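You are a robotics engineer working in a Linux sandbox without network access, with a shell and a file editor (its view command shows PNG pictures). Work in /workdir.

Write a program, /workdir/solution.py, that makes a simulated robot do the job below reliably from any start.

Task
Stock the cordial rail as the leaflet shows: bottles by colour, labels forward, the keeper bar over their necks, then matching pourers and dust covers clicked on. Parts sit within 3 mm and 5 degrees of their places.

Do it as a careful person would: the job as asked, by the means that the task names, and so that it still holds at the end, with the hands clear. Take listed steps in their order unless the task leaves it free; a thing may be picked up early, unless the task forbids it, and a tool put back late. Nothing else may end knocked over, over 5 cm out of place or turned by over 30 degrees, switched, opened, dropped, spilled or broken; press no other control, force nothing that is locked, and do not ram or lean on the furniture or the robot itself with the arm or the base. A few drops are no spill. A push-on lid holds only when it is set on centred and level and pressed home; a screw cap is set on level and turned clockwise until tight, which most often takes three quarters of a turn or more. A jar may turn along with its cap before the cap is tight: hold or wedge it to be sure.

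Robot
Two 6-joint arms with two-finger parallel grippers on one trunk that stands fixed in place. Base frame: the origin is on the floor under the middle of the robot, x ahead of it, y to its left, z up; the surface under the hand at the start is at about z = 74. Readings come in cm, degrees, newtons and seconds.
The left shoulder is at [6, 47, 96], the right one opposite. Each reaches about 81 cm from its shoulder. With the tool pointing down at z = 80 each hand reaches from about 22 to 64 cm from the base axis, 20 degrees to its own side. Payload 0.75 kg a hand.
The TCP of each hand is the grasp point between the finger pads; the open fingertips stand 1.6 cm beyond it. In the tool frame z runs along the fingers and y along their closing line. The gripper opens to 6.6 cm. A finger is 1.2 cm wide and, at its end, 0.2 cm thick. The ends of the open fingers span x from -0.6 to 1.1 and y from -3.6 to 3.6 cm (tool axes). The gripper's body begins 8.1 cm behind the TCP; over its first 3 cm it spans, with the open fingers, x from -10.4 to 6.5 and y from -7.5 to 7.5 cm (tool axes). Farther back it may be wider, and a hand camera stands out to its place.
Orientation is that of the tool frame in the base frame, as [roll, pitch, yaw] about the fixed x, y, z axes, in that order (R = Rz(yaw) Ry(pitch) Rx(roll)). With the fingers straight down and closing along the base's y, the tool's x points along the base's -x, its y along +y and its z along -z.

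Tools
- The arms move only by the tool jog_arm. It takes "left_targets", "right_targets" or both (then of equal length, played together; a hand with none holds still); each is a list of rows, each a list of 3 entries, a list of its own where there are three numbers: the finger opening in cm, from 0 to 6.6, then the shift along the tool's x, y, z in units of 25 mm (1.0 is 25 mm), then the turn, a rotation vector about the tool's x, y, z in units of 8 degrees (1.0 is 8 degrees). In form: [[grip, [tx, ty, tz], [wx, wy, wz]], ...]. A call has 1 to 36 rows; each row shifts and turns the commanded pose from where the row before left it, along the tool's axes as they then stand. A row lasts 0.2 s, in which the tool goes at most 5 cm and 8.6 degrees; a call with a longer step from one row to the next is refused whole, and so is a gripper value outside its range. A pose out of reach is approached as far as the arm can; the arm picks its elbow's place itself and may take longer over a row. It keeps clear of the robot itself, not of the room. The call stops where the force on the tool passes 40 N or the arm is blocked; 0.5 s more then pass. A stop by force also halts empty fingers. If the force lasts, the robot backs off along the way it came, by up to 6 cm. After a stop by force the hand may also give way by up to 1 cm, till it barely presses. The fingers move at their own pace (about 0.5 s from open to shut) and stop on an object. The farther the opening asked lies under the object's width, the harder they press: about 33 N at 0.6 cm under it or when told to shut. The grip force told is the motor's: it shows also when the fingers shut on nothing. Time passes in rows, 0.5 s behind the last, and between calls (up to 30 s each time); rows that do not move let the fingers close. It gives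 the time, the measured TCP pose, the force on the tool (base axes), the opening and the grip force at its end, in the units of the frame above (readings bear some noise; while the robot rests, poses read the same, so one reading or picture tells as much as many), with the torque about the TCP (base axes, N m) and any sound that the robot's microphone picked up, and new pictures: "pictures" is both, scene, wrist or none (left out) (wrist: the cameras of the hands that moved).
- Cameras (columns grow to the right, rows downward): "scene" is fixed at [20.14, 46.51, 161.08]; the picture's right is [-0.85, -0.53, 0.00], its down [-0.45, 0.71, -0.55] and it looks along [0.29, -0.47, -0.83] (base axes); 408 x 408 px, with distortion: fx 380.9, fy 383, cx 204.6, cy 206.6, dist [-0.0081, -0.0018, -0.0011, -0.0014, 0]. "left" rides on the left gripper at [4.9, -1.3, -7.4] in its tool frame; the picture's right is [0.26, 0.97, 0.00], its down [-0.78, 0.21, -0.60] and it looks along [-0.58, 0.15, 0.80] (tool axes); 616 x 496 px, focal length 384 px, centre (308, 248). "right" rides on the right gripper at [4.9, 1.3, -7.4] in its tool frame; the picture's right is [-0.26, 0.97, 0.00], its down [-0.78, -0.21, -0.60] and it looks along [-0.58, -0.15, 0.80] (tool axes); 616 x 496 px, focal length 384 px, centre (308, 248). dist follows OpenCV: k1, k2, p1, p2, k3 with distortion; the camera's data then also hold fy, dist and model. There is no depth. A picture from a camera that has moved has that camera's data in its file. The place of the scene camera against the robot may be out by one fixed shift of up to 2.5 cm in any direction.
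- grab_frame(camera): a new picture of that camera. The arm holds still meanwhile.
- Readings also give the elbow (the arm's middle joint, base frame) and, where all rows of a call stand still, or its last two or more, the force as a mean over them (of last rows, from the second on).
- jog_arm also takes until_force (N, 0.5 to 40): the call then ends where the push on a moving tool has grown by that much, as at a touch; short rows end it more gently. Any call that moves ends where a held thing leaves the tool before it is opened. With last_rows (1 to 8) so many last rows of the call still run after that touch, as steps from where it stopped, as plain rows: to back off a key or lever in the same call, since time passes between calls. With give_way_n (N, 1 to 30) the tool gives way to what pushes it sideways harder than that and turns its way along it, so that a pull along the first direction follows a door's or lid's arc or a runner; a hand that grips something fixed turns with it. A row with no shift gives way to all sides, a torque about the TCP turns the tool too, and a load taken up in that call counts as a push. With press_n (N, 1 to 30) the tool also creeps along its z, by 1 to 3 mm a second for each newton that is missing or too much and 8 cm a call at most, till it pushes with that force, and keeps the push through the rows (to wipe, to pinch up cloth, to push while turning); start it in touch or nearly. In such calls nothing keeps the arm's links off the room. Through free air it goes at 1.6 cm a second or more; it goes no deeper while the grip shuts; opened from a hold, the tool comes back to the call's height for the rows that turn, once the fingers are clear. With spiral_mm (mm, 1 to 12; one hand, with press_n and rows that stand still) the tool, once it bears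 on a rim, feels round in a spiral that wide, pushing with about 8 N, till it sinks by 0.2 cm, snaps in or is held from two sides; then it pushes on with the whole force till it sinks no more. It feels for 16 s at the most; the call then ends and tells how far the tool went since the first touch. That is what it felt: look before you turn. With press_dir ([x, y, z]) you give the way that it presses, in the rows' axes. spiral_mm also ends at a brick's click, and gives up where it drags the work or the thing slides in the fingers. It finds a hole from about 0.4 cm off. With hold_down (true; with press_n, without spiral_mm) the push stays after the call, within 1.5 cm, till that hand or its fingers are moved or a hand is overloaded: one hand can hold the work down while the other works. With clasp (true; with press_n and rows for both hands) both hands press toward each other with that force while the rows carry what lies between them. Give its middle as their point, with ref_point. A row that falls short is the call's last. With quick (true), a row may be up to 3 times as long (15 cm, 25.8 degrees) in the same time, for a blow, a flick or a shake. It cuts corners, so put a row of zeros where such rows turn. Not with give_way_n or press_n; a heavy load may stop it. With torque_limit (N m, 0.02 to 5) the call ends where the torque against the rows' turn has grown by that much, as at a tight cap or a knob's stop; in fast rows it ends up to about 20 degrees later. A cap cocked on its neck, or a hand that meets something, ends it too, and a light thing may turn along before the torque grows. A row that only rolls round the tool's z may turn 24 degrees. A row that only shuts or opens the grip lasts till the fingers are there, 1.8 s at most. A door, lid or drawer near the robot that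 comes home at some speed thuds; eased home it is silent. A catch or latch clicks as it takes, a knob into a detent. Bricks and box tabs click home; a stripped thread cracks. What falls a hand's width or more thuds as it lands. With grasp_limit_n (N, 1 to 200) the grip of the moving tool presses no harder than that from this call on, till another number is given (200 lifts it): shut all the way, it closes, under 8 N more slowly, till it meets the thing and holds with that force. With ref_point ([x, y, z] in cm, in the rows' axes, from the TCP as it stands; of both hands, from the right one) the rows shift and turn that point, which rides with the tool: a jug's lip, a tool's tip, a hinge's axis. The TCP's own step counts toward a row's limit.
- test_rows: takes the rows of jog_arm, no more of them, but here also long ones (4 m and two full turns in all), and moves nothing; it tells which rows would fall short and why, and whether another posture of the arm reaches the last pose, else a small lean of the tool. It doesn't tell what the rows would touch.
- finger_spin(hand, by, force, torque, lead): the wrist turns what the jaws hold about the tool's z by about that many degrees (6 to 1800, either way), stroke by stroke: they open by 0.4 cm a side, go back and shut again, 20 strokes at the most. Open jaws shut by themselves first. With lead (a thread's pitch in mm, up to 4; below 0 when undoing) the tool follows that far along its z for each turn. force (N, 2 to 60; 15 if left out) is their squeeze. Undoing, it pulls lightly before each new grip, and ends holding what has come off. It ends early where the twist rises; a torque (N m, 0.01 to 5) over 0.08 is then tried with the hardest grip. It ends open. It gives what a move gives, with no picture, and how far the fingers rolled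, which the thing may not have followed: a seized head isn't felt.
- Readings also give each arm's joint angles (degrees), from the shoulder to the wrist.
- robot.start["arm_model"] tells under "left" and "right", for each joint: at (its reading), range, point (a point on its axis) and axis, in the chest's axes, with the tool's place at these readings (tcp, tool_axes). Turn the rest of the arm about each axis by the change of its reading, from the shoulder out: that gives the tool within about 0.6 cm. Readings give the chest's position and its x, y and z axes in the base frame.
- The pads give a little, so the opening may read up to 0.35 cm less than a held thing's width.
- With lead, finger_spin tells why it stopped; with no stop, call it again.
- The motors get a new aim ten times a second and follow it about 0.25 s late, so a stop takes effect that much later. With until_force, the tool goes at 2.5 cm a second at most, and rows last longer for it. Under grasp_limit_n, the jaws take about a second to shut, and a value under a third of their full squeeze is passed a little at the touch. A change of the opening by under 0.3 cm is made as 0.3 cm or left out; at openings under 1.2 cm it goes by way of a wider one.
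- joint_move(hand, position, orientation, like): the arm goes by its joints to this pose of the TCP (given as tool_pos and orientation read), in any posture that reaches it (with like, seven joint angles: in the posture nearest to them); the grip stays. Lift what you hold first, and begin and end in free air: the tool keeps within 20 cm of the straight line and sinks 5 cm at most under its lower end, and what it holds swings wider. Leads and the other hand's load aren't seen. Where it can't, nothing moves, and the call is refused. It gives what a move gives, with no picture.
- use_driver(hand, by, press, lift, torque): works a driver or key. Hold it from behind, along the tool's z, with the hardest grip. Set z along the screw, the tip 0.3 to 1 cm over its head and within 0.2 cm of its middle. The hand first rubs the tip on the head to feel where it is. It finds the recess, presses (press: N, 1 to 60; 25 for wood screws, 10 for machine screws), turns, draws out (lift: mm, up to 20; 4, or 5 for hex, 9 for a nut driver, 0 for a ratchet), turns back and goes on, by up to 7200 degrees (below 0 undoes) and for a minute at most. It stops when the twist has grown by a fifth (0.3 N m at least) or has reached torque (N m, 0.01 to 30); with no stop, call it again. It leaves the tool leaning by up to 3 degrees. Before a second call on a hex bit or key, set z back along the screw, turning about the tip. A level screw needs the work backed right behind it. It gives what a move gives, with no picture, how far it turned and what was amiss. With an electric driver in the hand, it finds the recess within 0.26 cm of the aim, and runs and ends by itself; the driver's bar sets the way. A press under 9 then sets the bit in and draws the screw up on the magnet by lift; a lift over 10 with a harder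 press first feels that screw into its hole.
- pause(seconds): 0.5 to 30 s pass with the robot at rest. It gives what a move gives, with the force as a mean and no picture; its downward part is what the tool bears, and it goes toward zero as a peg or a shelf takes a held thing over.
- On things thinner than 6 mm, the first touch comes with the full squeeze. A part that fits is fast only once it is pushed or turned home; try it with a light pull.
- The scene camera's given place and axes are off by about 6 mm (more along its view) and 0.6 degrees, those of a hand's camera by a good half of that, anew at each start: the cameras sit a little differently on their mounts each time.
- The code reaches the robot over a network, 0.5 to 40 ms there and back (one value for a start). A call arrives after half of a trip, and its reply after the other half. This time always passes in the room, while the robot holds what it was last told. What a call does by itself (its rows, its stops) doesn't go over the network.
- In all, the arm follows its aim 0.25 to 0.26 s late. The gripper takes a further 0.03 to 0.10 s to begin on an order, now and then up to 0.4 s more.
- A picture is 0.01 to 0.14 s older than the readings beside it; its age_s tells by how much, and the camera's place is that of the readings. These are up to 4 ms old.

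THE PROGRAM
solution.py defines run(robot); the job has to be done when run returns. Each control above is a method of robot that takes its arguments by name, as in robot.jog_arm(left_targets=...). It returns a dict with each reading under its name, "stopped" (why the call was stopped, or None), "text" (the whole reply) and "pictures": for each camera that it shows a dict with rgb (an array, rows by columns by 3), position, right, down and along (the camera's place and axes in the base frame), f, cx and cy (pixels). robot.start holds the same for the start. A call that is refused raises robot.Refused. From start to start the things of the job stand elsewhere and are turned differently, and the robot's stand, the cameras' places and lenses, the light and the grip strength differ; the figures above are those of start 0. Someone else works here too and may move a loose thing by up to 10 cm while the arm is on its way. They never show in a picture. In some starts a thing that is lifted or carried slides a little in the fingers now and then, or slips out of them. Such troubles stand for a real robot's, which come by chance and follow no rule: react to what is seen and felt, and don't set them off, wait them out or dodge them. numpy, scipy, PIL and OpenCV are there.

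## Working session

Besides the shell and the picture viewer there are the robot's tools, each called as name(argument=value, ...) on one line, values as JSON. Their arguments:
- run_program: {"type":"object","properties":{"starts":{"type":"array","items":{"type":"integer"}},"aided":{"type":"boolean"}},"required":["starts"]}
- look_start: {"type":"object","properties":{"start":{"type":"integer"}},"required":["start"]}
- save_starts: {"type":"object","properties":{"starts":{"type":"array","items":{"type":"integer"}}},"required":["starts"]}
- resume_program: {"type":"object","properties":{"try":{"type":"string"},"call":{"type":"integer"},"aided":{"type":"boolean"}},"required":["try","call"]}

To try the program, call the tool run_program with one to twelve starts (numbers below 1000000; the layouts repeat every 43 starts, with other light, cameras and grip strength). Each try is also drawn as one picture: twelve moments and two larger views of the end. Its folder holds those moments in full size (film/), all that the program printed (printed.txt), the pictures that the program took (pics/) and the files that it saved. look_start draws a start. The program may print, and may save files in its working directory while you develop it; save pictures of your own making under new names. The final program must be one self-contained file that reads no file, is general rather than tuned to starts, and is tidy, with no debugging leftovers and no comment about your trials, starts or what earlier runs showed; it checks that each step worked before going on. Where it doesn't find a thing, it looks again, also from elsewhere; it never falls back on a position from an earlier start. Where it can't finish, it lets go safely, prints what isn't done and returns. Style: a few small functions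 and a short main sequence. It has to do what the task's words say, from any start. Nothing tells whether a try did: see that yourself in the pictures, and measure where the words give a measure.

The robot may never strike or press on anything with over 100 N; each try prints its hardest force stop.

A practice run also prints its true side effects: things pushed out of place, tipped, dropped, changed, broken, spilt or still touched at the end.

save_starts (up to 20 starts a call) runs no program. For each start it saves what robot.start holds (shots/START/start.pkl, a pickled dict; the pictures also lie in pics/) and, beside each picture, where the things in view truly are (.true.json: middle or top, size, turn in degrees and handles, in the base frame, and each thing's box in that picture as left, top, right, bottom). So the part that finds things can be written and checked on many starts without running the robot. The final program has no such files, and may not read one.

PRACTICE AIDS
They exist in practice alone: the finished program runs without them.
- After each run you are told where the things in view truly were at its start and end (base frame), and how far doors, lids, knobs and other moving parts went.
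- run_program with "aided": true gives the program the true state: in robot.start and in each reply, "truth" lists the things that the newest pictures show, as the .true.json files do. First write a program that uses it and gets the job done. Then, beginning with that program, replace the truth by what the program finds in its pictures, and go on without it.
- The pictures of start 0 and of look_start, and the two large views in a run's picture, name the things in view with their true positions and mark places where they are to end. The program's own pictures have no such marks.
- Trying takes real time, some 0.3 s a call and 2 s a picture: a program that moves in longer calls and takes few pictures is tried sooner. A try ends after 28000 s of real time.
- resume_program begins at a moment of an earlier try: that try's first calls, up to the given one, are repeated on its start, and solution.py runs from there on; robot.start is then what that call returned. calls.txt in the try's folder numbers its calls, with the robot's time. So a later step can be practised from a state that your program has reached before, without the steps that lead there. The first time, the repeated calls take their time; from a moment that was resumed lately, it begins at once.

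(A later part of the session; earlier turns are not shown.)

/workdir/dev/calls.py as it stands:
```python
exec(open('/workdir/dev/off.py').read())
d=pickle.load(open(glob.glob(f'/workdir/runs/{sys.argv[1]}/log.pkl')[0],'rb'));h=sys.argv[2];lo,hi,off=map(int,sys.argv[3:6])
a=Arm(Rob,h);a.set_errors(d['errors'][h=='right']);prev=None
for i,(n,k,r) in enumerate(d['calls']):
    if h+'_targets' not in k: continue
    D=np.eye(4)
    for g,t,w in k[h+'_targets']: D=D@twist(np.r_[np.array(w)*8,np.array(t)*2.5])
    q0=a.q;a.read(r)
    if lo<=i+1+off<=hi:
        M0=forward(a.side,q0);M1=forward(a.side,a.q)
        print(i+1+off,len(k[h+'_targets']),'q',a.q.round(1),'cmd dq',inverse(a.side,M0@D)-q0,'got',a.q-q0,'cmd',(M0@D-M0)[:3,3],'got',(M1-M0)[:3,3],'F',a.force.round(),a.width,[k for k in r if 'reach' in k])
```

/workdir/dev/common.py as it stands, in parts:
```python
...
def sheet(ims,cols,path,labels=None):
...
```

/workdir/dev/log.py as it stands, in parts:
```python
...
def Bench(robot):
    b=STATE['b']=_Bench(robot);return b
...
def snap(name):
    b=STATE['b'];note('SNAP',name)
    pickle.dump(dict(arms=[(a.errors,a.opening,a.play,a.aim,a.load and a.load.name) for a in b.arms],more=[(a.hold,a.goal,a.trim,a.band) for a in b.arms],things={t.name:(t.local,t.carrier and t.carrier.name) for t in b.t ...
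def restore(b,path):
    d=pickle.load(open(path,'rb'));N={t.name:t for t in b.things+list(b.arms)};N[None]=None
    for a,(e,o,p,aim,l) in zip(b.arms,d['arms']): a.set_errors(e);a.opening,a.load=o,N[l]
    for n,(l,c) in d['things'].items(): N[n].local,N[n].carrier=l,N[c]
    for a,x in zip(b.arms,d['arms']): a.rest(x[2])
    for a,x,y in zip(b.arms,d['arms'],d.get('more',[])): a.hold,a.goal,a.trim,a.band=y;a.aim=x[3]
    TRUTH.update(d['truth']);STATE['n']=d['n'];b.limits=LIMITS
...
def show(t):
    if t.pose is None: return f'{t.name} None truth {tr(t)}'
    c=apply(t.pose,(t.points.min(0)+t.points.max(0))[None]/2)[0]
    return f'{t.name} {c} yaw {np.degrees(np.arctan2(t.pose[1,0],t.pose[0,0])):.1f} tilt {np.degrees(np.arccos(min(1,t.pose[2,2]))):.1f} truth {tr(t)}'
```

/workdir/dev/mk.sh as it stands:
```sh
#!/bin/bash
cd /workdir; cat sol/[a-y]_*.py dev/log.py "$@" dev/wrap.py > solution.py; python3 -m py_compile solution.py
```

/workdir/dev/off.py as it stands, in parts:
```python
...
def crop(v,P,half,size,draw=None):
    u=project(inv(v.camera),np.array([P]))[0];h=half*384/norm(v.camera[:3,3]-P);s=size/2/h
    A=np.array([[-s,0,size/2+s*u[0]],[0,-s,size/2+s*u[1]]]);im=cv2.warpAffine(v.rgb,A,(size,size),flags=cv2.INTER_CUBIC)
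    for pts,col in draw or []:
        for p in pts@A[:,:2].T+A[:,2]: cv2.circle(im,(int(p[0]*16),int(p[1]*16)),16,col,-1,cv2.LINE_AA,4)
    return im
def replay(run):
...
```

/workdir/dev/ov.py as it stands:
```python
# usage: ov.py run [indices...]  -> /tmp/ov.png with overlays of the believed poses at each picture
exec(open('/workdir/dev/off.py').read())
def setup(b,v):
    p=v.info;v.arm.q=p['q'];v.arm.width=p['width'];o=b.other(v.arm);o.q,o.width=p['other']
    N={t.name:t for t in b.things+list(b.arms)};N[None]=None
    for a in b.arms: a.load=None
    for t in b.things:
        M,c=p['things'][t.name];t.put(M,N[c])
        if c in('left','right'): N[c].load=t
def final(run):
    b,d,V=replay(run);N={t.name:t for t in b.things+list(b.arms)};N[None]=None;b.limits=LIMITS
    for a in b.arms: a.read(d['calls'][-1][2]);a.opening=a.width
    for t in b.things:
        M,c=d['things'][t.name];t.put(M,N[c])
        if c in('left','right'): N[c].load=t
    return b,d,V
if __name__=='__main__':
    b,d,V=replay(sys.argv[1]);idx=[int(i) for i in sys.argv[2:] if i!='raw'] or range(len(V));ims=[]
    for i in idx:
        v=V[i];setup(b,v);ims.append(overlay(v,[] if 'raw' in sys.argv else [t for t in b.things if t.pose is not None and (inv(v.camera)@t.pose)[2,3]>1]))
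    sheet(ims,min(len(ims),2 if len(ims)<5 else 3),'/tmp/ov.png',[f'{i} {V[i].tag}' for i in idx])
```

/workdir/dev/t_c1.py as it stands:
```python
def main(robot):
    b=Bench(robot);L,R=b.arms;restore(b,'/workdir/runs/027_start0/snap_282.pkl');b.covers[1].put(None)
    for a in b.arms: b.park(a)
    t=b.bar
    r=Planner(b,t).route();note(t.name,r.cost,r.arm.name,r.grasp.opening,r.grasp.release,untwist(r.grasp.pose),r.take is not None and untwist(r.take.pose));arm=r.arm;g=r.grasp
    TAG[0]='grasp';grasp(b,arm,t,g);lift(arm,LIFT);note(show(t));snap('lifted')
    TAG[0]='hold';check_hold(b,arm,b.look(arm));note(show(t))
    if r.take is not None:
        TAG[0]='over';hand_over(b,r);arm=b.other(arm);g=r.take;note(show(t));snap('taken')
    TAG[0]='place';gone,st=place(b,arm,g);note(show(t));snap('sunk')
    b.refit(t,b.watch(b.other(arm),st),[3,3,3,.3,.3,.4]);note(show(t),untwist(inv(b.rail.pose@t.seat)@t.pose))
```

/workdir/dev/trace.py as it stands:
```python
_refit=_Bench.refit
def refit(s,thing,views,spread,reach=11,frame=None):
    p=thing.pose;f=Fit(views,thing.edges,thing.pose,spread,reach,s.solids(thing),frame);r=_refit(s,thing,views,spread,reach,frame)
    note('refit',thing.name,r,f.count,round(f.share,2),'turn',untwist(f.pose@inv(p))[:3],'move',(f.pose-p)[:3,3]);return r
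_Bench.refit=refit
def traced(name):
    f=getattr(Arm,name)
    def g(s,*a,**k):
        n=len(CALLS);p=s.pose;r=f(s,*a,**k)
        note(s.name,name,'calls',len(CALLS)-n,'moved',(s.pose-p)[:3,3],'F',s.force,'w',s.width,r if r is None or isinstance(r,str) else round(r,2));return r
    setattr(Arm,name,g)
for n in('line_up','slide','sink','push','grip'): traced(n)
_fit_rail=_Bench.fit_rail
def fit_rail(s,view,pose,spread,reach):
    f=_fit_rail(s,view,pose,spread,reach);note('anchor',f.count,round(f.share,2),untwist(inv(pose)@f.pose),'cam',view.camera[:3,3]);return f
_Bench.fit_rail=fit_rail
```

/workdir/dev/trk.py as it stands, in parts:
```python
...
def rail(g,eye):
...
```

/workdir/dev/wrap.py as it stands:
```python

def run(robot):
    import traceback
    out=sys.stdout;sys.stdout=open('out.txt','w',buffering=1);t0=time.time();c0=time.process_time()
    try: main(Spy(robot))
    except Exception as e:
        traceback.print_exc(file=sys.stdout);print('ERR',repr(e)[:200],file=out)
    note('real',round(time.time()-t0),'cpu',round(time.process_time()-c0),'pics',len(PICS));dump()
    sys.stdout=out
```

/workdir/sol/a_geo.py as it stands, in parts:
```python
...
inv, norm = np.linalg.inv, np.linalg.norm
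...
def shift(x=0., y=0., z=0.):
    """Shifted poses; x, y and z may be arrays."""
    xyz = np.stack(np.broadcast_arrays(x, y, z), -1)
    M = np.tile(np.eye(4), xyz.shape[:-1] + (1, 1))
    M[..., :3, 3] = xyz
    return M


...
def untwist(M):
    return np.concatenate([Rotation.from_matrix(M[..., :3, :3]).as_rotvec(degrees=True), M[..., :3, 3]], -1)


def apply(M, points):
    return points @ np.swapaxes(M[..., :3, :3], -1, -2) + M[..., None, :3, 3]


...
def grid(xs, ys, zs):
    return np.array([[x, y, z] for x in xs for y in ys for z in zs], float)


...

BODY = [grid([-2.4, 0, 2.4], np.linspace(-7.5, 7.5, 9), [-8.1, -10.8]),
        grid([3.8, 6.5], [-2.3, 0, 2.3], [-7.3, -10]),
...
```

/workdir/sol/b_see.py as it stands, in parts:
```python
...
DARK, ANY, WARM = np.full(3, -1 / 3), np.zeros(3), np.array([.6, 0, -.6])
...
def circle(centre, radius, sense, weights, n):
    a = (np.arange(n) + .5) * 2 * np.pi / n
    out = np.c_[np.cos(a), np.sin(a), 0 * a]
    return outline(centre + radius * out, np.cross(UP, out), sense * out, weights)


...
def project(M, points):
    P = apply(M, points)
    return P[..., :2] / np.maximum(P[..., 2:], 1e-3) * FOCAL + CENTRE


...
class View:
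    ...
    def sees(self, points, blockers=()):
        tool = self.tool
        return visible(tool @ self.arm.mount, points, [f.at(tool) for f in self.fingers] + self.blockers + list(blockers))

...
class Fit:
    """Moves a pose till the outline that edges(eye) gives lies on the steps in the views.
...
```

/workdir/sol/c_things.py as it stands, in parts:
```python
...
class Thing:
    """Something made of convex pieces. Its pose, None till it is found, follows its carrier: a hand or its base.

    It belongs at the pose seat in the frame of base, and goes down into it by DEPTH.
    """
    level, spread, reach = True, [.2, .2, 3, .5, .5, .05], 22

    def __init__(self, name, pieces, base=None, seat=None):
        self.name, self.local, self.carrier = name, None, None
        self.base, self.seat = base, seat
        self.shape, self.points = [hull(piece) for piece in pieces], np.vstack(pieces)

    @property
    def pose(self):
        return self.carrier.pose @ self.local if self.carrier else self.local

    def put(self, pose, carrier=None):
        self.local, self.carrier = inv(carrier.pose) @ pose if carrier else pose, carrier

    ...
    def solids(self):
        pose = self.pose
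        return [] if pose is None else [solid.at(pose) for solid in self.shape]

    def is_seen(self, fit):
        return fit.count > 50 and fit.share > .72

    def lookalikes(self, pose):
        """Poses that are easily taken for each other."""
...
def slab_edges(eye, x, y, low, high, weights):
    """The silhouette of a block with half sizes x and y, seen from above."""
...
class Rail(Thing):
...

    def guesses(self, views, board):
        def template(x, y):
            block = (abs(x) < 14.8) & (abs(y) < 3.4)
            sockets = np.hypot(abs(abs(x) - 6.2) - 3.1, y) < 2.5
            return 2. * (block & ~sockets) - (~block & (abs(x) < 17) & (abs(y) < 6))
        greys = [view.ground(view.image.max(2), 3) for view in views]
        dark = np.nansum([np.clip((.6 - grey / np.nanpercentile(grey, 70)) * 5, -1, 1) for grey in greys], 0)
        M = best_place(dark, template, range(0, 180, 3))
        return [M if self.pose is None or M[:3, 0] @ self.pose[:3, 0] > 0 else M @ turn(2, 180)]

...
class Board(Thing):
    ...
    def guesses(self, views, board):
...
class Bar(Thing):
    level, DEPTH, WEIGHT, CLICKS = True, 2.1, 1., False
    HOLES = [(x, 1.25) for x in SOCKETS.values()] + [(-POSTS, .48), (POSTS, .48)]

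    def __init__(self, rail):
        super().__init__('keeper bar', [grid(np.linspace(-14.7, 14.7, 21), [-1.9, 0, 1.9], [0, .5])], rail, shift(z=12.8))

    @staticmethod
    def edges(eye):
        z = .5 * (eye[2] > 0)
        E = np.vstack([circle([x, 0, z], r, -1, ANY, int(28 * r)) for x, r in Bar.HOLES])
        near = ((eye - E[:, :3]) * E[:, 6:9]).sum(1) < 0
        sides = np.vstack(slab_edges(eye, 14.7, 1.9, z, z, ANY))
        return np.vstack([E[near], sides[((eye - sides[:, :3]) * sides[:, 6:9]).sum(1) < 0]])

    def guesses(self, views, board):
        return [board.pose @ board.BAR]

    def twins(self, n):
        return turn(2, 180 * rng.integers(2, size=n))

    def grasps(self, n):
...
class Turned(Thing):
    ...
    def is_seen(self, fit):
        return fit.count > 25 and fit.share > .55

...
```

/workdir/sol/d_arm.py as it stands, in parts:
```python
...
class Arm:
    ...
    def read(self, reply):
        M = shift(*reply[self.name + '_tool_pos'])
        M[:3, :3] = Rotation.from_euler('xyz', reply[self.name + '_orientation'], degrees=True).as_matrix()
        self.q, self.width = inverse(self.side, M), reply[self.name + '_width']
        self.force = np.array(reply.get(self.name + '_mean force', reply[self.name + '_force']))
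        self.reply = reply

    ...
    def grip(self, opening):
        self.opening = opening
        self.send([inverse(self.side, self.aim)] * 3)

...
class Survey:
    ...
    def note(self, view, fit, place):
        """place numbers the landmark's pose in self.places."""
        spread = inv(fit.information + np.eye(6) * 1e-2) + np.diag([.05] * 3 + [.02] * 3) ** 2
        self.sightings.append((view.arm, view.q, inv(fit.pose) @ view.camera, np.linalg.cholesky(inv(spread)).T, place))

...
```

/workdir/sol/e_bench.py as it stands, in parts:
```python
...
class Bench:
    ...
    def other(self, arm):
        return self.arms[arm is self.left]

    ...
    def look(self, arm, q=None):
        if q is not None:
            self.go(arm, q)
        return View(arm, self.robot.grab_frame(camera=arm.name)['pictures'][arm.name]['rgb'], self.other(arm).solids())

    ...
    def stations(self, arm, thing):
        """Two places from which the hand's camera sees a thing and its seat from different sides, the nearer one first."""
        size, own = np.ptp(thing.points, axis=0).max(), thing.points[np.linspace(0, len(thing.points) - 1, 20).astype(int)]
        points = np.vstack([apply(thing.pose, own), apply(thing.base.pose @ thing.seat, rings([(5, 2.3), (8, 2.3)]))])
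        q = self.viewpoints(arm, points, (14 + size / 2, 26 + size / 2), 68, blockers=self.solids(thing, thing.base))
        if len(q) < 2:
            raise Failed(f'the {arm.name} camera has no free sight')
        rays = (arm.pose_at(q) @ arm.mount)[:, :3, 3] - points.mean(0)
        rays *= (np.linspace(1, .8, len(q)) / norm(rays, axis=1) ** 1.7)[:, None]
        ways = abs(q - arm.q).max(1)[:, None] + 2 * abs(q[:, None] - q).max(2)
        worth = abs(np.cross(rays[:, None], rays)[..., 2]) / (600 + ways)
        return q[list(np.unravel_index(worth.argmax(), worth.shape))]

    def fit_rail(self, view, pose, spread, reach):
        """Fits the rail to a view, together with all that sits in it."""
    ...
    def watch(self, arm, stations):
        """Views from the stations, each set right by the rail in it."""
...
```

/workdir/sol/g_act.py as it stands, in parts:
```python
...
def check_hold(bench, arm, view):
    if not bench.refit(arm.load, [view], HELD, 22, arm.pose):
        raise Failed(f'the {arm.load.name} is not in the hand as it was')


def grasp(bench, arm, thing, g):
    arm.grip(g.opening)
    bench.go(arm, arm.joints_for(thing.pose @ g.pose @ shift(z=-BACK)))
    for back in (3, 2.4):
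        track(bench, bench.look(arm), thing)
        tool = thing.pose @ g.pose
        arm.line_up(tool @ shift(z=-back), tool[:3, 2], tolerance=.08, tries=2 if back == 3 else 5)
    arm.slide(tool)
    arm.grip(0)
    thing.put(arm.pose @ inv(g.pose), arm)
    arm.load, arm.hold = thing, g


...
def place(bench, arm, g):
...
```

View /tmp/ov.png

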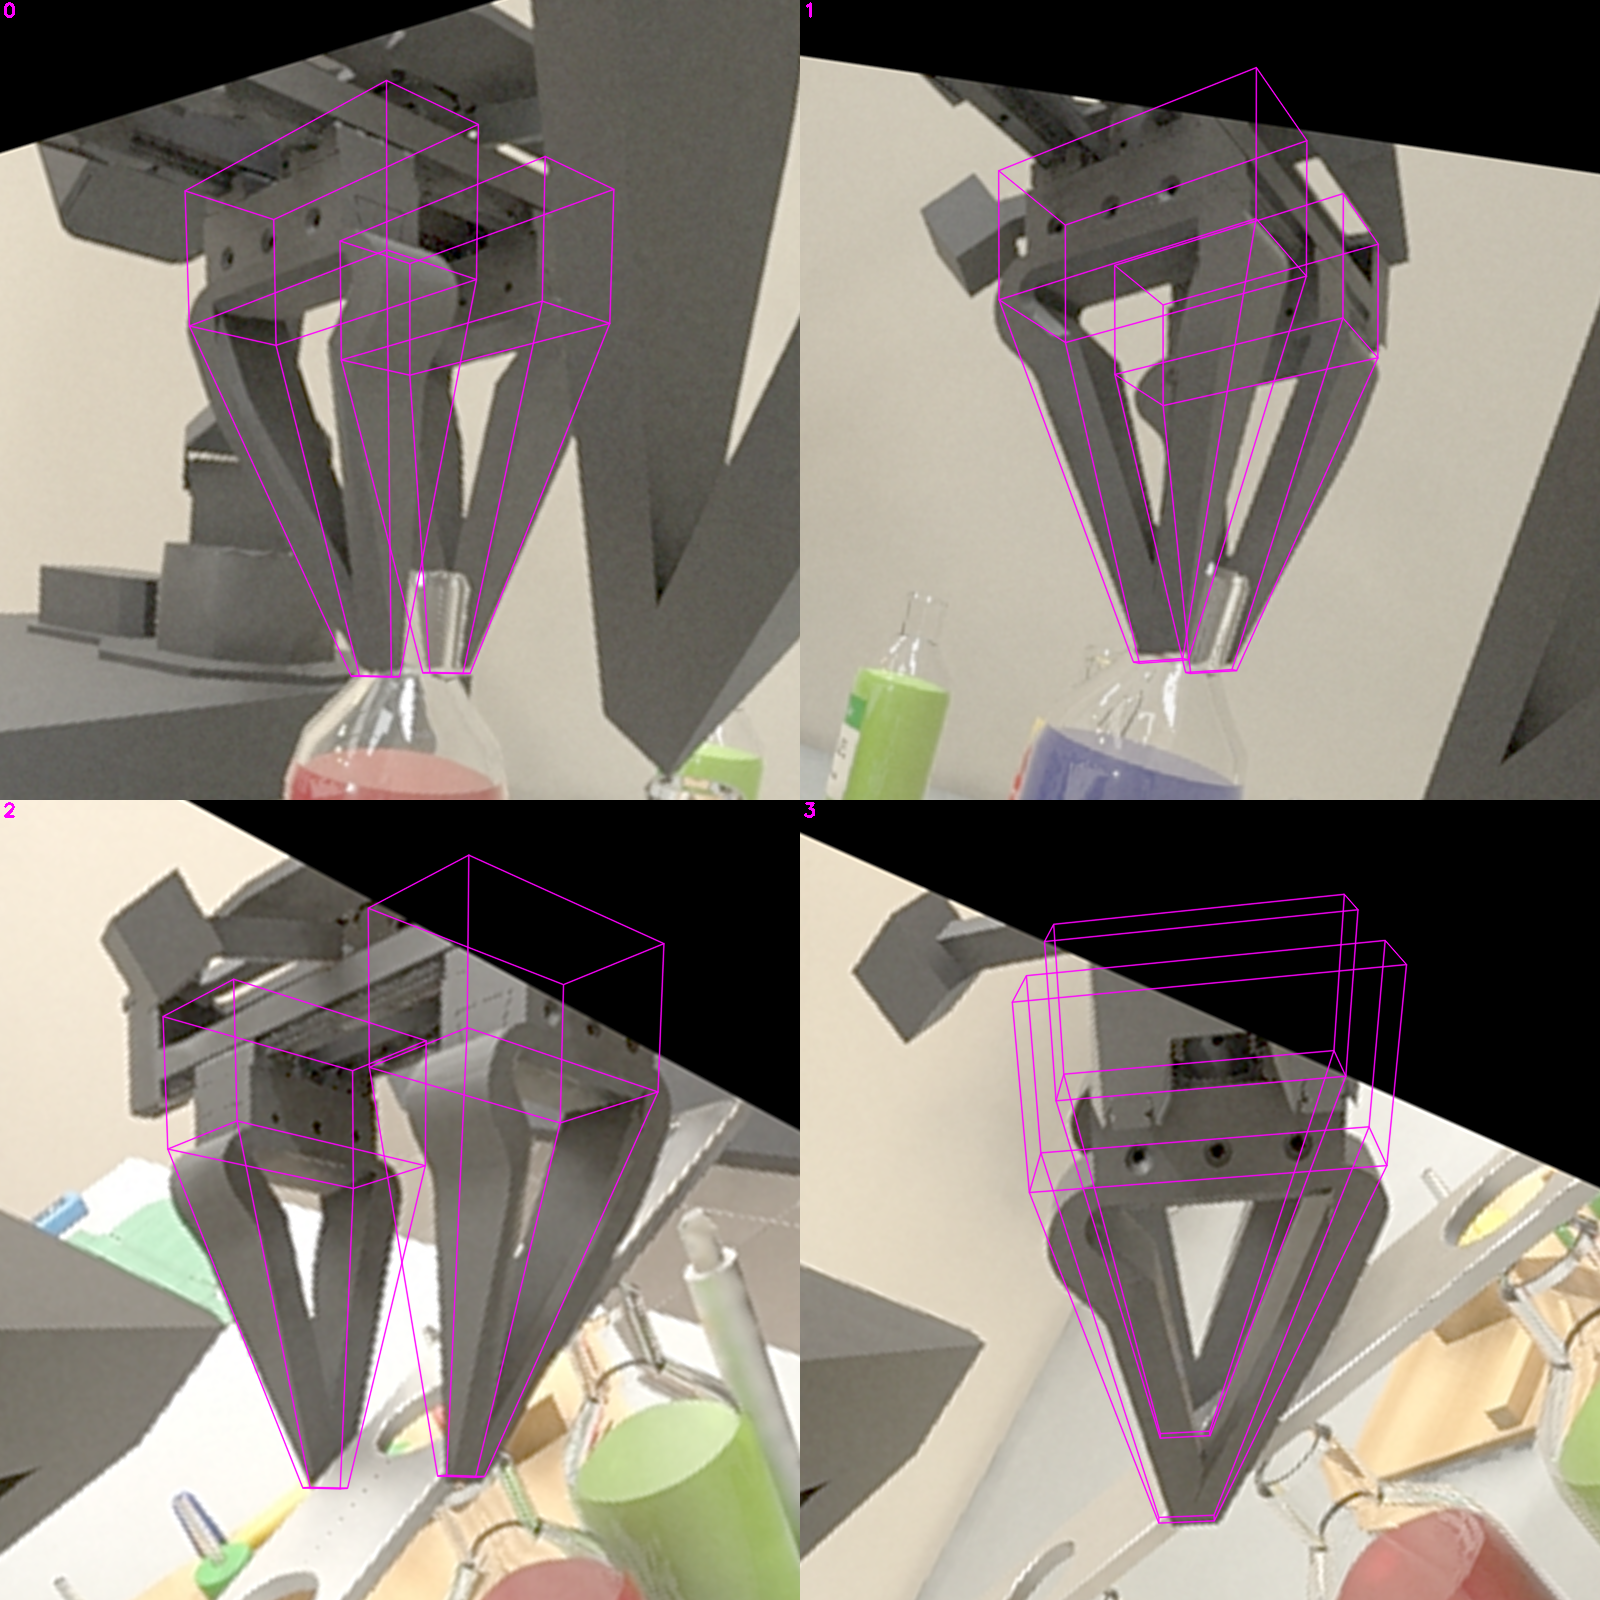

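```bash
cd /workdir && python3 - <<'EOF'
s=open('sol/a_geo.py').read()
s=s.replace("""BODY = [grid([-2.4, 0, 2.4], np.linspace(-7.5, 7.5, 9), [-8.1, -10.8]),""","""BODY = [np.vstack([grid(np.linspace(-2.3, 2.3, n), np.linspace(-7.3, 7.3, 3 * n), [z]) for n, z in ((4, -7.5), (2, -10.8))]),""")
open('sol/a_geo.py','w').write(s)
s=open('sol/c_things.py').read()
old=s[s.index("    @staticmethod\n    def edges(eye):\n        z = .5"):s.index("    def guesses(self, views, board):\n        return [board.pose @ board.BAR]")]
new='''    @staticmethod
    def edges(eye):
        z = .5 * (eye[2] > 0)
        E = np.vstack([circle([x, 0, z], r, -1, ANY, int(28 * r)) for x, r in Bar.HOLES])
        return np.vstack([E[((eye - E[:, :3]) * E[:, 6:9]).sum(1) < 0]] + slab_edges(eye, 14.7, 1.9, .5 - z, z, ANY))

'''
s=s.replace(old,new)
open('sol/c_things.py','w').write(s)
EOF
cd dev; cat > /tmp/c5.py <<'EOF'
exec(open('/workdir/dev/ov.py').read().split("if __name__")[0])
b,d,V=replay('028_start0');t=b.bar
def say(f): print(f.count,round(f.share,2),untwist(inv(b.rail.pose@t.seat)@f.pose))
for i in range(3):
    setup(b,V[i]);f=Fit([V[i]],t.edges,t.pose,[3,3,3,.5,.5,.5],16,b.solids(t));print(f.count,f.share,untwist(inv(t.pose)@f.pose))
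setup(b,V[3]);vs=V[3:5]
for v in vs: v.fix=b.rail.pose@inv(b.fit_rail(v,b.rail.pose,[.5,.5,1,.4,.4,.3],16).pose)
print(untwist(inv(b.rail.pose@t.seat)@t.pose))
for reach in (7,11,16):
  for sp in([3,3,8,.5,.5,.4],[1,2,1,.3,.3,.3]):
    f=Fit(vs,t.edges,t.pose,sp,reach,b.solids(t));say(f)
t.put(f.pose)
ims=[]
for v in vs:
    M=inv(v.camera)@t.pose;E=t.edges(inv(M)[:3,3]);E=E[v.sees(apply(t.pose,E[:,:3]))]
    ims.append(crop(v,t.pose[:3,3]+3*t.pose[:3,0],14,900,[(project(M,E[:,:3]),(255,0,255))]))
sheet(ims,2,'/tmp/ov.png',['3','4'])
EOF
python3 /tmp/c5.py
```

```text
112 0.9824561403508771 [-1.47  0.1   0.03 -0.08  0.02  0.12]
93 0.93 [-1.18 -0.13 -0.06 -0.01 -0.03  0.  ]
63 0.84 [-1.8   0.7  -0.43 -0.11 -0.02 -0.49]
[ 0.23 -0.16 -0.18  0.08 -0.18  3.29]
185 0.6 [ 3.41  1.2  -1.87  0.15  0.11  3.32]
151 0.5 [ 0.84  1.23 -1.7   0.13 -0.02  3.32]
188 0.62 [ 3.33  1.45 -2.21  0.11  0.01  3.26]
187 0.62 [ 2.79  1.36 -2.01  0.1  -0.02  3.25]
186 0.61 [ 3.37  1.28 -1.91  0.1  -0.09  3.19]
178 0.59 [ 2.78  1.21 -1.75  0.06 -0.19  3.14]
```

View /tmp/ov.png

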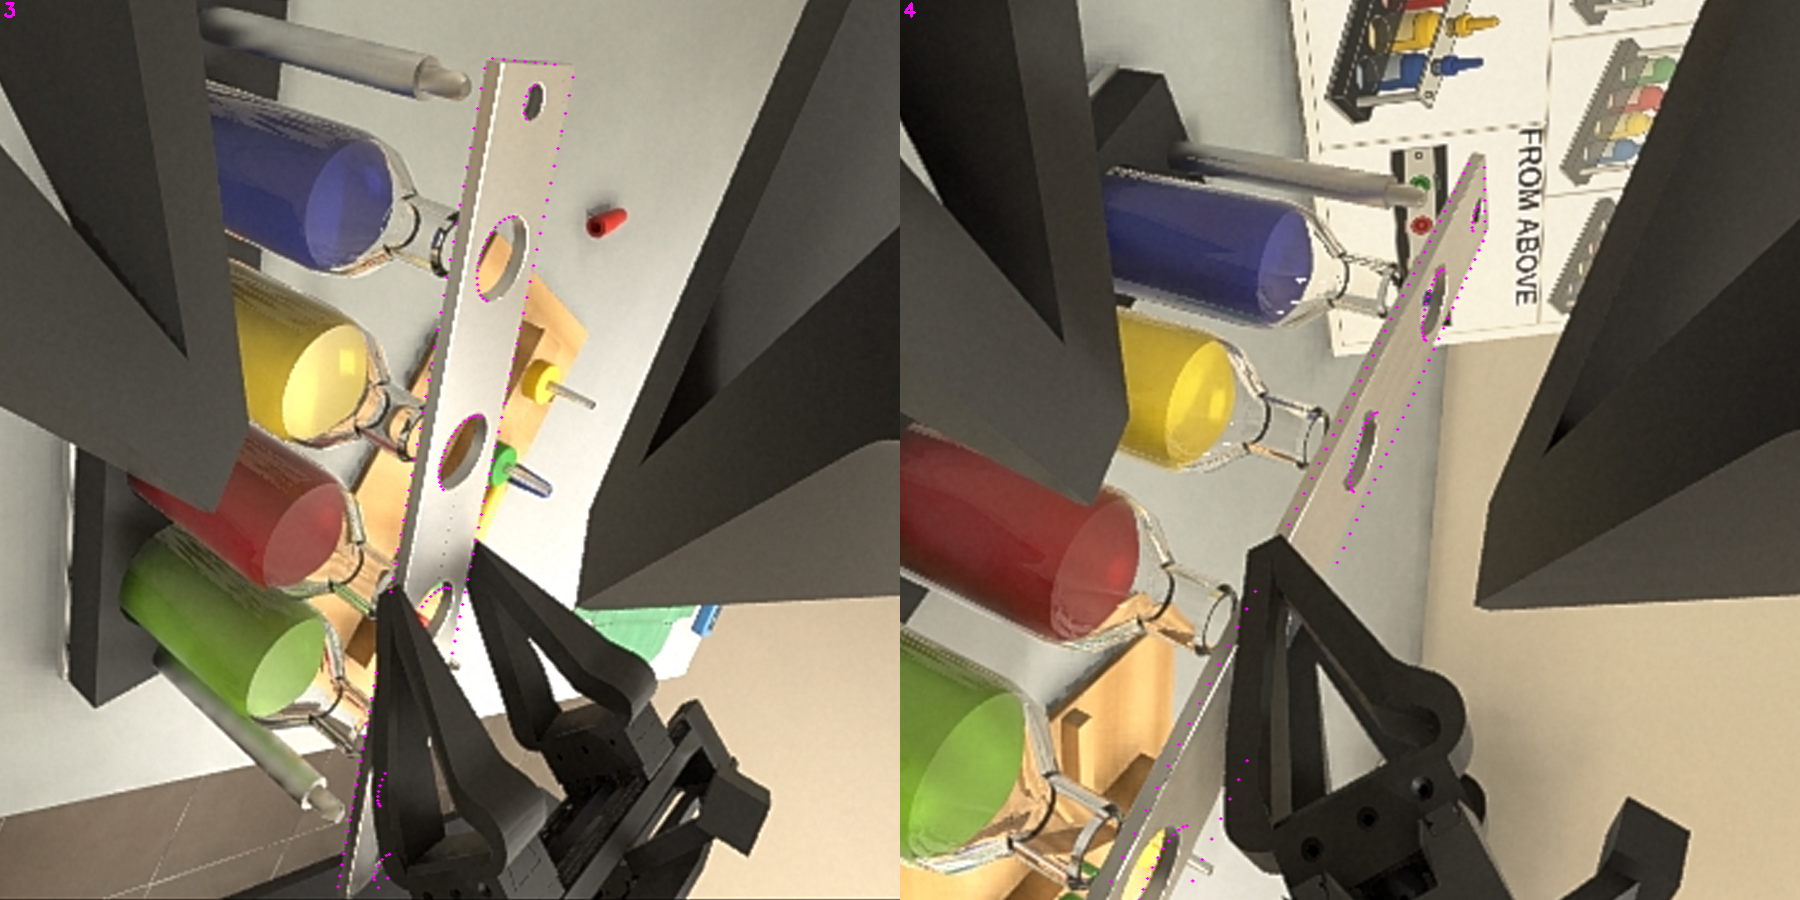

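```bash
cd /workdir && python3 - <<'EOF'
s=open('sol/c_things.py').read()
s=s.replace("    level, spread, reach = True, [.2, .2, 3, .5, .5, .05], 22\n","    level, spread, reach, SLANT = True, [.2, .2, 3, .5, .5, .05], 22, 68\n")
s=s.replace("    level, DEPTH, WEIGHT, CLICKS = True, 2.1, 1., False\n","    level, DEPTH, WEIGHT, CLICKS, SLANT = True, 2.1, 1., False, 45\n")
s=s.replace("return fit.count > 50 and fit.share > .72","return fit.count > 50 and fit.share > (.6 if self.base else .72)")
open('sol/c_things.py','w').write(s)
s=open('sol/e_bench.py').read()
s=s.replace("(14 + size / 2, 26 + size / 2), 68,","(14 + size / 3, 26 + size / 3), thing.SLANT,")
open('sol/e_bench.py','w').write(s)
s=open('sol/g_act.py').read()
s=s.replace("""    arm.grip(0)
    thing.put(arm.pose @ inv(g.pose), arm)
""","""    arm.grip(0)
    miss = (inv(arm.pose) @ tool)[:3, 3] * [1, 0, 1]
    thing.put(arm.pose @ shift(*miss) @ inv(g.pose), arm)
""")
open('sol/g_act.py','w').write(s)
EOF
dev/mk.sh dev/trace.py dev/t_c1.py
```

```text
(no output)
```

resume_program(try="027_start0", call=282, aided=true)

```text
start 0: the program ran to its end; ended at 512 s after 26 calls; force stops 0; side effects: cr keeper is still touched; picture: runs/029_start0/film.png
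truly, at the start (base frame, cm): cordial rail middle [46.6, 8.4, 81.1], turned 27.0 degrees; keeper bar middle [44.9, -12.8, 76.2], turned -5.0 degrees; apple cordial bottle middle [41.6, 39.7, 81.8], turned -82.0 degrees; cherry cordial bottle middle [51.7, 32.7, 81.8], turned -82.0 degrees; lemon cordial bottle middle [50.5, 41.0, 81.8], turned -82.0 degrees; blueberry cordial bottle middle [42.8, 31.4, 81.8], turned -82.0 degrees; green pourer middle [47.3, -19.5, 78.3], turned -95.0 degrees; green dust cover middle [38.5, -23.8, 75.5], turned 140.0 degrees; red pourer middle [35.3, -18.4, 78.3], turned -95.0 degrees; red dust cover middle [65.9, -24.7, 74.7], turned 26.0 degrees; yellow pourer middle [53.2, -20.1, 78.3], turned -95.0 degrees; yellow dust cover middle [43.6, -25.0, 75.5], turned -2.0 degrees; blue pourer middle [41.3, -19.0, 78.3], turned -95.0 degrees; blue dust cover middle [46.7, -25.7, 76.9], turned -95.0 degrees; pourer board middle [44.3, -19.2, 75.4], turned -95.0 degrees; bottle board middle [46.6, 36.2, 74.6], turned -82.0 degrees
truly, at the end (base frame, cm): cordial rail middle [46.6, 8.4, 81.1], turned 27.0 degrees; keeper bar middle [44.9, -12.8, 79.7], turned -6.0 degrees; apple cordial bottle middle [38.5, 4.1, 81.8], turned 28.0 degrees; cherry cordial bottle middle [43.8, 6.8, 81.8], turned 26.0 degrees; lemon cordial bottle middle [49.3, 9.7, 81.8], turned 29.0 degrees; blueberry cordial bottle middle [54.9, 12.5, 81.8], turned 28.0 degrees; green pourer middle [47.3, -19.5, 78.3], turned -95.0 degrees; red pourer middle [35.3, -18.4, 78.3], turned -95.0 degrees; red dust cover middle [65.9, -24.7, 74.7], turned 26.0 degrees; yellow pourer middle [53.2, -20.1, 78.3], turned -95.0 degrees; blue pourer middle [41.3, -19.0, 78.3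], turned -95.0 degrees; blue dust cover middle [46.7, -25.7, 76.9], turned -95.0 degrees; pourer board middle [44.3, -19.2, 75.4], turned -95.0 degrees; bottle board middle [46.6, 36.2, 74.6], turned -82.0 degrees; sugar tin middle [53.5, -51.0, 74.9], turned -90.0 degrees
ERR Failed('the keeper bar is not in the hand as it was')
```

```bash
cd /workdir && cut -c1-230 runs/029_start0/out.txt; python3 dev/ov.py 029_start0 2 3 4 5
```

```text
[284] keeper bar 4.2748127972637295 right 5.4 5.4 [171.56  -0.    54.47  -1.33   0.     0.57] False
[285] right grip calls 1 moved [0.03 0.02 0.1 ] F [-0.52 -0.39 -2.33] w 5.4 None
[287] refit keeper bar True 107 0.98 turn [-0.16  0.08  0.13] move [-0.07  0.04  0.07]
[291] right line_up calls 4 moved [ 1.06 -0.24 -1.48] F [-3.4 -4.6  3.4] w 5.4 None
[292] refit keeper bar True 94 0.94 turn [-0.16  0.09 -0.06] move [ 0.   -0.    0.02]
[300] right line_up calls 8 moved [ 0.41  0.14 -0.5 ] F [-2.3 -2.3  2.9] w 5.4 None
[301] right slide calls 1 moved [ 1.32 -0.26 -1.98] F [-3.4 -4.   3.2] w 5.4 None
[302] right grip calls 1 moved [ 0.05  0.01 -0.02] F [-3.56 -4.01  3.32] w 3.72 None
[303] right slide calls 1 moved [-0.05 -0.08  0.16] F [ 2.6  4.6 -7.4] w 3.72 None
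[304] right slide calls 1 moved [0.09 0.01 0.45] F [ 2.6  3.7 -6.2] w 3.72 None
[305] right slide calls 1 moved [-0.01 -0.05  0.52] F [ 1.7  2.7 -6.3] w 3.72 None
[306] right slide calls 1 moved [0.03 0.27 0.99] F [ 3.8  5.8 -7.4] w 3.72 None
[307] right slide calls 1 moved [-0.07 -0.21  1.37] F [ 2.7  4.4 -5.6] w 3.72 None
[307] keeper bar [ 45.19 -12.94  79.76] yaw -5.6 tilt 0.5 truth ([44.9, -12.8, 79.7], -6.0, 0)
[307] SNAP lifted
[308] refit keeper bar False 50 0.85 turn [0.02 0.18 0.01] move [ 0.04  0.04 -0.1 ]
Traceback (most recent call last):
  File "solution.py", line 1492, in run
    try: main(Spy(robot))
         ~~~~^^^^^^^^^^^^
  File "solution.py", line 1483, in main
    TAG[0]='hold';check_hold(b,arm,b.look(arm));note(show(t))
                  ~~~~~~~~~~^^^^^^^^^^^^^^^^^^^
  File "solution.py", line 1347, in check_hold
    raise Failed(f'the {arm.load.name} is not in the hand as it was')
<run_path>.Failed: the keeper bar is not in the hand as it was
[308] real 32 cpu 2 pics 3Traceback (most recent call last):
  File "/workdir/dev/ov.py", line 20, in <module>
    v=V[i];setup(b,v);ims.append(overlay(v,[] if 'raw' in sys.argv else [t for t in b.things if t.pose is not None and (inv(v.camera)@t.pose)[2,3]>1]))
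      ~^^^
IndexError: list index out of range
```

```bash
cd /workdir && python3 - <<'EOF'
s=open('sol/c_things.py').read()
s=s.replace("return fit.count > 50 and fit.share > (.6 if self.base else .72)","return fit.count > 25 and fit.share > .55 if self.base else fit.count > 50 and fit.share > .72")
s=s.replace("""    def is_seen(self, fit):
        return fit.count > 25 and fit.share > .55

""","")
open('sol/c_things.py','w').write(s)
EOF
cat > dev/t_c2.py <<'EOF'
def main(robot):
    b=Bench(robot);L,R=b.arms;restore(b,'/workdir/runs/029_start0/snap_307.pkl')
    t=b.bar;arm=R;g=R.hold
    TAG[0]='hold';check_hold(b,arm,b.look(arm));note(show(t))
    TAG[0]='place';gone,st=place(b,arm,g);note(show(t));snap('sunk')
    b.refit(t,b.watch(b.other(arm),st),[3,3,3,.3,.3,.4]);note(show(t),untwist(inv(b.rail.pose@t.seat)@t.pose))
EOF
dev/mk.sh dev/trace.py dev/t_c2.py
```

```text
(no output)
```

resume_program(try="029_start0", call=307, aided=true)

```text
start 0: the program ran to its end; ended at 540 s after 26 calls; force stops 0; side effects: cr keeper is still touched; picture: runs/030_start0/film.png
truly, at the start (base frame, cm): cordial rail middle [46.6, 8.4, 81.1], turned 27.0 degrees; keeper bar middle [44.9, -12.8, 76.2], turned -5.0 degrees; apple cordial bottle middle [41.6, 39.7, 81.8], turned -82.0 degrees; cherry cordial bottle middle [51.7, 32.7, 81.8], turned -82.0 degrees; lemon cordial bottle middle [50.5, 41.0, 81.8], turned -82.0 degrees; blueberry cordial bottle middle [42.8, 31.4, 81.8], turned -82.0 degrees; green pourer middle [47.3, -19.5, 78.3], turned -95.0 degrees; green dust cover middle [38.5, -23.8, 75.5], turned 140.0 degrees; red pourer middle [35.3, -18.4, 78.3], turned -95.0 degrees; red dust cover middle [65.9, -24.7,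 74.7], turned 26.0 degrees; yellow pourer middle [53.2, -20.1, 78.3], turned -95.0 degrees; yellow dust cover middle [43.6, -25.0, 75.5], turned -2.0 degrees; blue pourer middle [41.3, -19.0, 78.3], turned -95.0 degrees; blue dust cover middle [46.7, -25.7, 76.9], turned -95.0 degrees; pourer board middle [44.3, -19.2, 75.4], turned -95.0 degrees; bottle board middle [46.6, 36.2, 74.6], turned -82.0 degrees
truly, at the end (base frame, cm): cordial rail middle [46.6, 8.4, 81.1], turned 27.0 degrees; keeper bar middle [46.6, 8.7, 89.0], turned 28.0 degrees; apple cordial bottle middle [38.5, 4.1, 81.8], turned 28.0 degrees; cherry cordial bottle middle [43.8, 6.9, 81.8], turned 26.0 degrees; lemon cordial bottle middle [49.3, 9.7, 81.8], turned 29.0 degrees; blueberry cordial bottle middle [54.9, 12.5, 81.8], turned 28.0 degrees; green pourer middle [47.3, -19.5, 78.3], turned -95.0 degrees; red pourer middle [35.3, -18.4, 78.3], turned -95.0 degrees; red dust cover middle [65.9, -24.7, 74.7], turned 26.0 degrees; yellow pourer middle [53.2, -20.1, 78.3], turned -95.0 degrees; blue dust cover middle [46.7, -25.7, 76.9], turned -95.0 degrees; pourer board middle [44.3, -19.2, 75.4], turned -95.0 degrees; bottle board middle [46.6, 36.2, 74.6], turned -82.0 degrees; cordial rail leaflet middle [83.1, 17.9, 87.3], turned -75.0 degrees
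```

```bash
cd /workdir && cut -c1-230 runs/030_start0/out.txt; python3 dev/ov.py 030_start0
```

```text
[308] refit keeper bar True 52 0.88 turn [-0.02  0.12 -0.  ] move [ 0.04  0.04 -0.1 ]
[308] keeper bar [ 45.2  -12.9   79.65] yaw -5.6 tilt 0.6 truth ([44.9, -12.8, 79.7], -6.0, 0)
[311] right line_up calls 2 moved [ 0.19  0.2  -0.06] F [0.9 1.1 1.5] w 3.72 None
[315] anchor 150 0.72 [-0.43  0.15 -0.22 -0.19  0.15  0.23] cam [ 31.73  22.62 110.75]
[315] anchor 201 0.74 [ 0.12 -0.38  0.45  0.07  0.18  0.35] cam [ 52.41  25.18 107.67]
[315] refit keeper bar True 126 0.57 turn [ 2.03  1.31 -0.46] move [ 0.08 -0.13 -0.45]
[323] right line_up calls 8 moved [-0.1   0.09 -0.19] F [-3.  -5.3 -0.9] w 3.72 None
[324] right slide calls 1 moved [ 0.01 -0.02 -0.06] F [-3.5 -5.4  0.5] w 3.72 None
[325] right slide calls 1 moved [-0.01  0.1  -0.  ] F [-0.4 -0.8  0.9] w 3.72 None
[326] right slide calls 1 moved [-0.02 -0.01 -0.33] F [1.9 3.4 1.1] w 3.72 None
[327] right slide calls 1 moved [-0.01  0.06 -0.05] F [0.9 1.1 0.7] w 3.72 None
[328] right slide calls 1 moved [ 0.02 -0.02 -0.22] F [3.1 4.3 2.8] w 3.72 None
[329] right slide calls 1 moved [ 0.08  0.07 -0.04] F [0.9 1.3 4.8] w 3.72 None
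[329] right sink calls 6 moved [ 0.08  0.18 -0.7 ] F [0.9 1.3 4.8] w 3.72 0.63
[329] keeper bar [46.96  8.45 88.94] yaw 27.7 tilt 0.8 truth ([46.6, 8.7, 89.0], 28.0, 2)
[329] SNAP sunk
[333] anchor 202 0.74 [ 0.28 -0.66  0.31  0.05  0.13  0.24] cam [ 52.43  25.24 107.8 ]
[333] anchor 166 0.72 [-0.02  0.15  0.02 -0.18  0.15  0.23] cam [ 31.86  22.68 111.02]
[333] refit keeper bar True 161 0.71 turn [4.34 3.29 0.43] move [-0.01  0.1   0.22]
[333] keeper bar [46.96  8.53 89.16] yaw 28.1 tilt 5.6 truth ([46.6, 8.7, 89.0], 28.0, 2) [5.62 0.15 0.91 0.22 0.27 2.11]
[333] real 42 cpu 2 pics 5
```

```bash
cd /workdir && python3 dev/calls.py 030_start0 right 309 329 307 | cut -c1-230; python3 dev/ov.py 030_start0 1 2 3 4
```

```text
309 11 q [  57.7   52.3   42.1  -16.9   57.4 -141. ] cmd dq [ -9.53 -28.1   17.43 -19.84  18.16 -41.96] got [   6.7    40.35  -41.77  -17.03  -28.02 -191.64] cmd [ -3.63 -21.16   9.29] got [ 13.78  21.6  -10.65] F [ -8. -12.  -2.]
310 2 q [  57.4   52.4   39.2  -16.1   58.7 -141.9] cmd dq [-0.42 -1.66 -1.84  0.62  1.02 -0.81] got [-0.31  0.1  -2.88  0.78  1.29 -0.91] cmd [0.5 0.1 3. ] got [0.44 0.3  1.6 ] F [-4. -3. -4.] 3.72 []
311 3 q [  57.7   52.4   42.3  -17.3   56.3 -140.6] cmd dq [ 0.71  1.71  2.92 -0.96 -2.04  1.58] got [ 0.28  0.01  3.08 -1.16 -2.42  1.28] cmd [-0.8  -0.02 -3.61] got [-0.23 -0.12 -1.66] F [1. 1. 2.] 3.72 []
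316 2 q [  57.7   52.2   39.   -17.7   59.9 -142.1] cmd dq [-0.08 -0.44 -4.89 -0.68  4.02 -2.1 ] got [ 0.02 -0.16 -3.28 -0.41  3.56 -1.51] cmd [ 0.6  -0.01  3.32] got [ 0.23 -0.17  1.93] F [-5. -9. -3.] 3.72 []
317 3 q [  58.3   53.4   41.1  -19.    57.8 -141.1] cmd dq [ 0.72  1.77  2.81 -0.99 -1.97  1.63] got [ 0.58  1.15  2.05 -1.28 -2.05  1.02] cmd [-0.79  0.01 -3.6 ] got [-0.4   0.18 -2.32] F [1. 2. 1.] 3.72 []
318 2 q [  58.    53.3   37.1  -17.8   61.1 -142.7] cmd dq [-0.69 -1.47 -3.56  1.02  2.47 -1.61] got [-0.29 -0.11 -3.98  1.13  3.25 -1.61] cmd [ 0.76 -0.03  3.7 ] got [0.29 0.09 2.26] F [-4. -5. -4.] 3.72 []
319 3 q [  58.3   54.6   38.9  -18.6   59.5 -141.6] cmd dq [ 0.7   1.64  3.06 -1.   -2.09  1.66] got [ 0.27  1.29  1.79 -0.8  -1.62  1.06] cmd [-0.77 -0.02 -3.6 ] got [-0.22 -0.03 -2.42] F [-6. -8. -1.] 3.72 []
320 2 q [  58.1   53.3   38.4  -18.3   59.8 -141.8] cmd dq [-0.67 -2.44 -1.77  0.7   1.03 -1.11] got [-0.19 -1.3  -0.46  0.39  0.33 -0.2 ] cmd [ 0.72 -0.05  3.86] got [0.19 0.05 1.75] F [ 6. 11. -2.] 3.72 []
321 3 q [  58.2   53.6   40.7  -19.    58.2 -140.9] cmd dq [ 0.7   1.71  2.92 -0.98 -2.02  1.64] got [ 0.13  0.29  2.33 -0.71 -1.57  0.96] cmd [-0.8  -0.04 -3.6 ] got [-0.18 -0.21 -1.63] F [ -7. -13.  -2.] 3.72 []
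322 2 q [  58.1   53.7   38.   -17.9   60.1 -142.2] cmd dq [-0.65 -1.49 -3.45  1.    2.21 -1.78] got [-0.04  0.18 -2.72  1.03  1.92 -1.34] cmd [0.73 0.05 3.69] got [0.02 0.29 1.27] F [-0.  3. -5.] 3.72 []
323 3 q [  58.3   53.5   40.5  -19.1   58.  -141.1] cmd dq [ 0.71  1.64  3.06 -0.98 -2.09  1.64] got [ 0.15 -0.19  2.51 -1.13 -2.11  1.08] cmd [-0.83 -0.06 -3.59] got [-0.04 -0.11 -1.07] F [-3. -5. -1.] 3.72 []
324 1 q [  58.3   53.6   40.6  -18.9   58.  -141.1] cmd dq [ 0.    0.05  0.29 -0.08 -0.31  0.16] got [-0.05  0.03  0.03  0.13 -0.02 -0.01] cmd [ 0.   -0.01 -0.2 ] got [ 0.01 -0.02 -0.06] F [-4. -5.  0.] 3.72 []
325 1 q [  58.3   53.6   40.6  -19.    57.7 -141. ] cmd dq [ 0.    0.05  0.29 -0.08 -0.31  0.15] got [ 0.04  0.04 -0.01 -0.05 -0.27  0.15] cmd [ 0.   -0.01 -0.2 ] got [ 0.   0.1 -0. ] F [-0. -1.  1.] 3.72 []
326 1 q [  58.3   53.7   41.   -19.    57.3 -140.8] cmd dq [ 0.    0.05  0.28 -0.08 -0.31  0.15] got [-0.01  0.08  0.44 -0.03 -0.42  0.15] cmd [ 0.  -0.  -0.2] got [-0.02 -0.02 -0.33] F [2. 3. 1.] 3.72 []
327 1 q [  58.3   53.6   41.4  -19.1   56.8 -140.8] cmd dq [ 0.    0.06  0.27 -0.08 -0.3   0.15] got [ 0.01 -0.1   0.36 -0.07 -0.5   0.03] cmd [ 0.  -0.  -0.2] got [ 0.    0.05 -0.05] F [1. 1. 1.] 3.72 []
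328 1 q [  58.3   53.7   41.6  -19.2   56.6 -140.6] cmd dq [ 0.    0.06  0.26 -0.08 -0.3   0.15] got [ 0.    0.12  0.19 -0.16 -0.23  0.18] cmd [ 0.  -0.  -0.2] got [ 0.02 -0.02 -0.22] F [3. 4. 3.] 3.72 []
329 1 q [  58.3   53.7   41.8  -19.5   56.  -140.5] cmd dq [ 0.    0.1   0.38 -0.12 -0.44  0.23] got [ 0.    0.01  0.21 -0.3  -0.54  0.13] cmd [ 0.   -0.01 -0.3 ] got [ 0.09  0.06 -0.04] F [1. 1. 5.] 3.72 []
```

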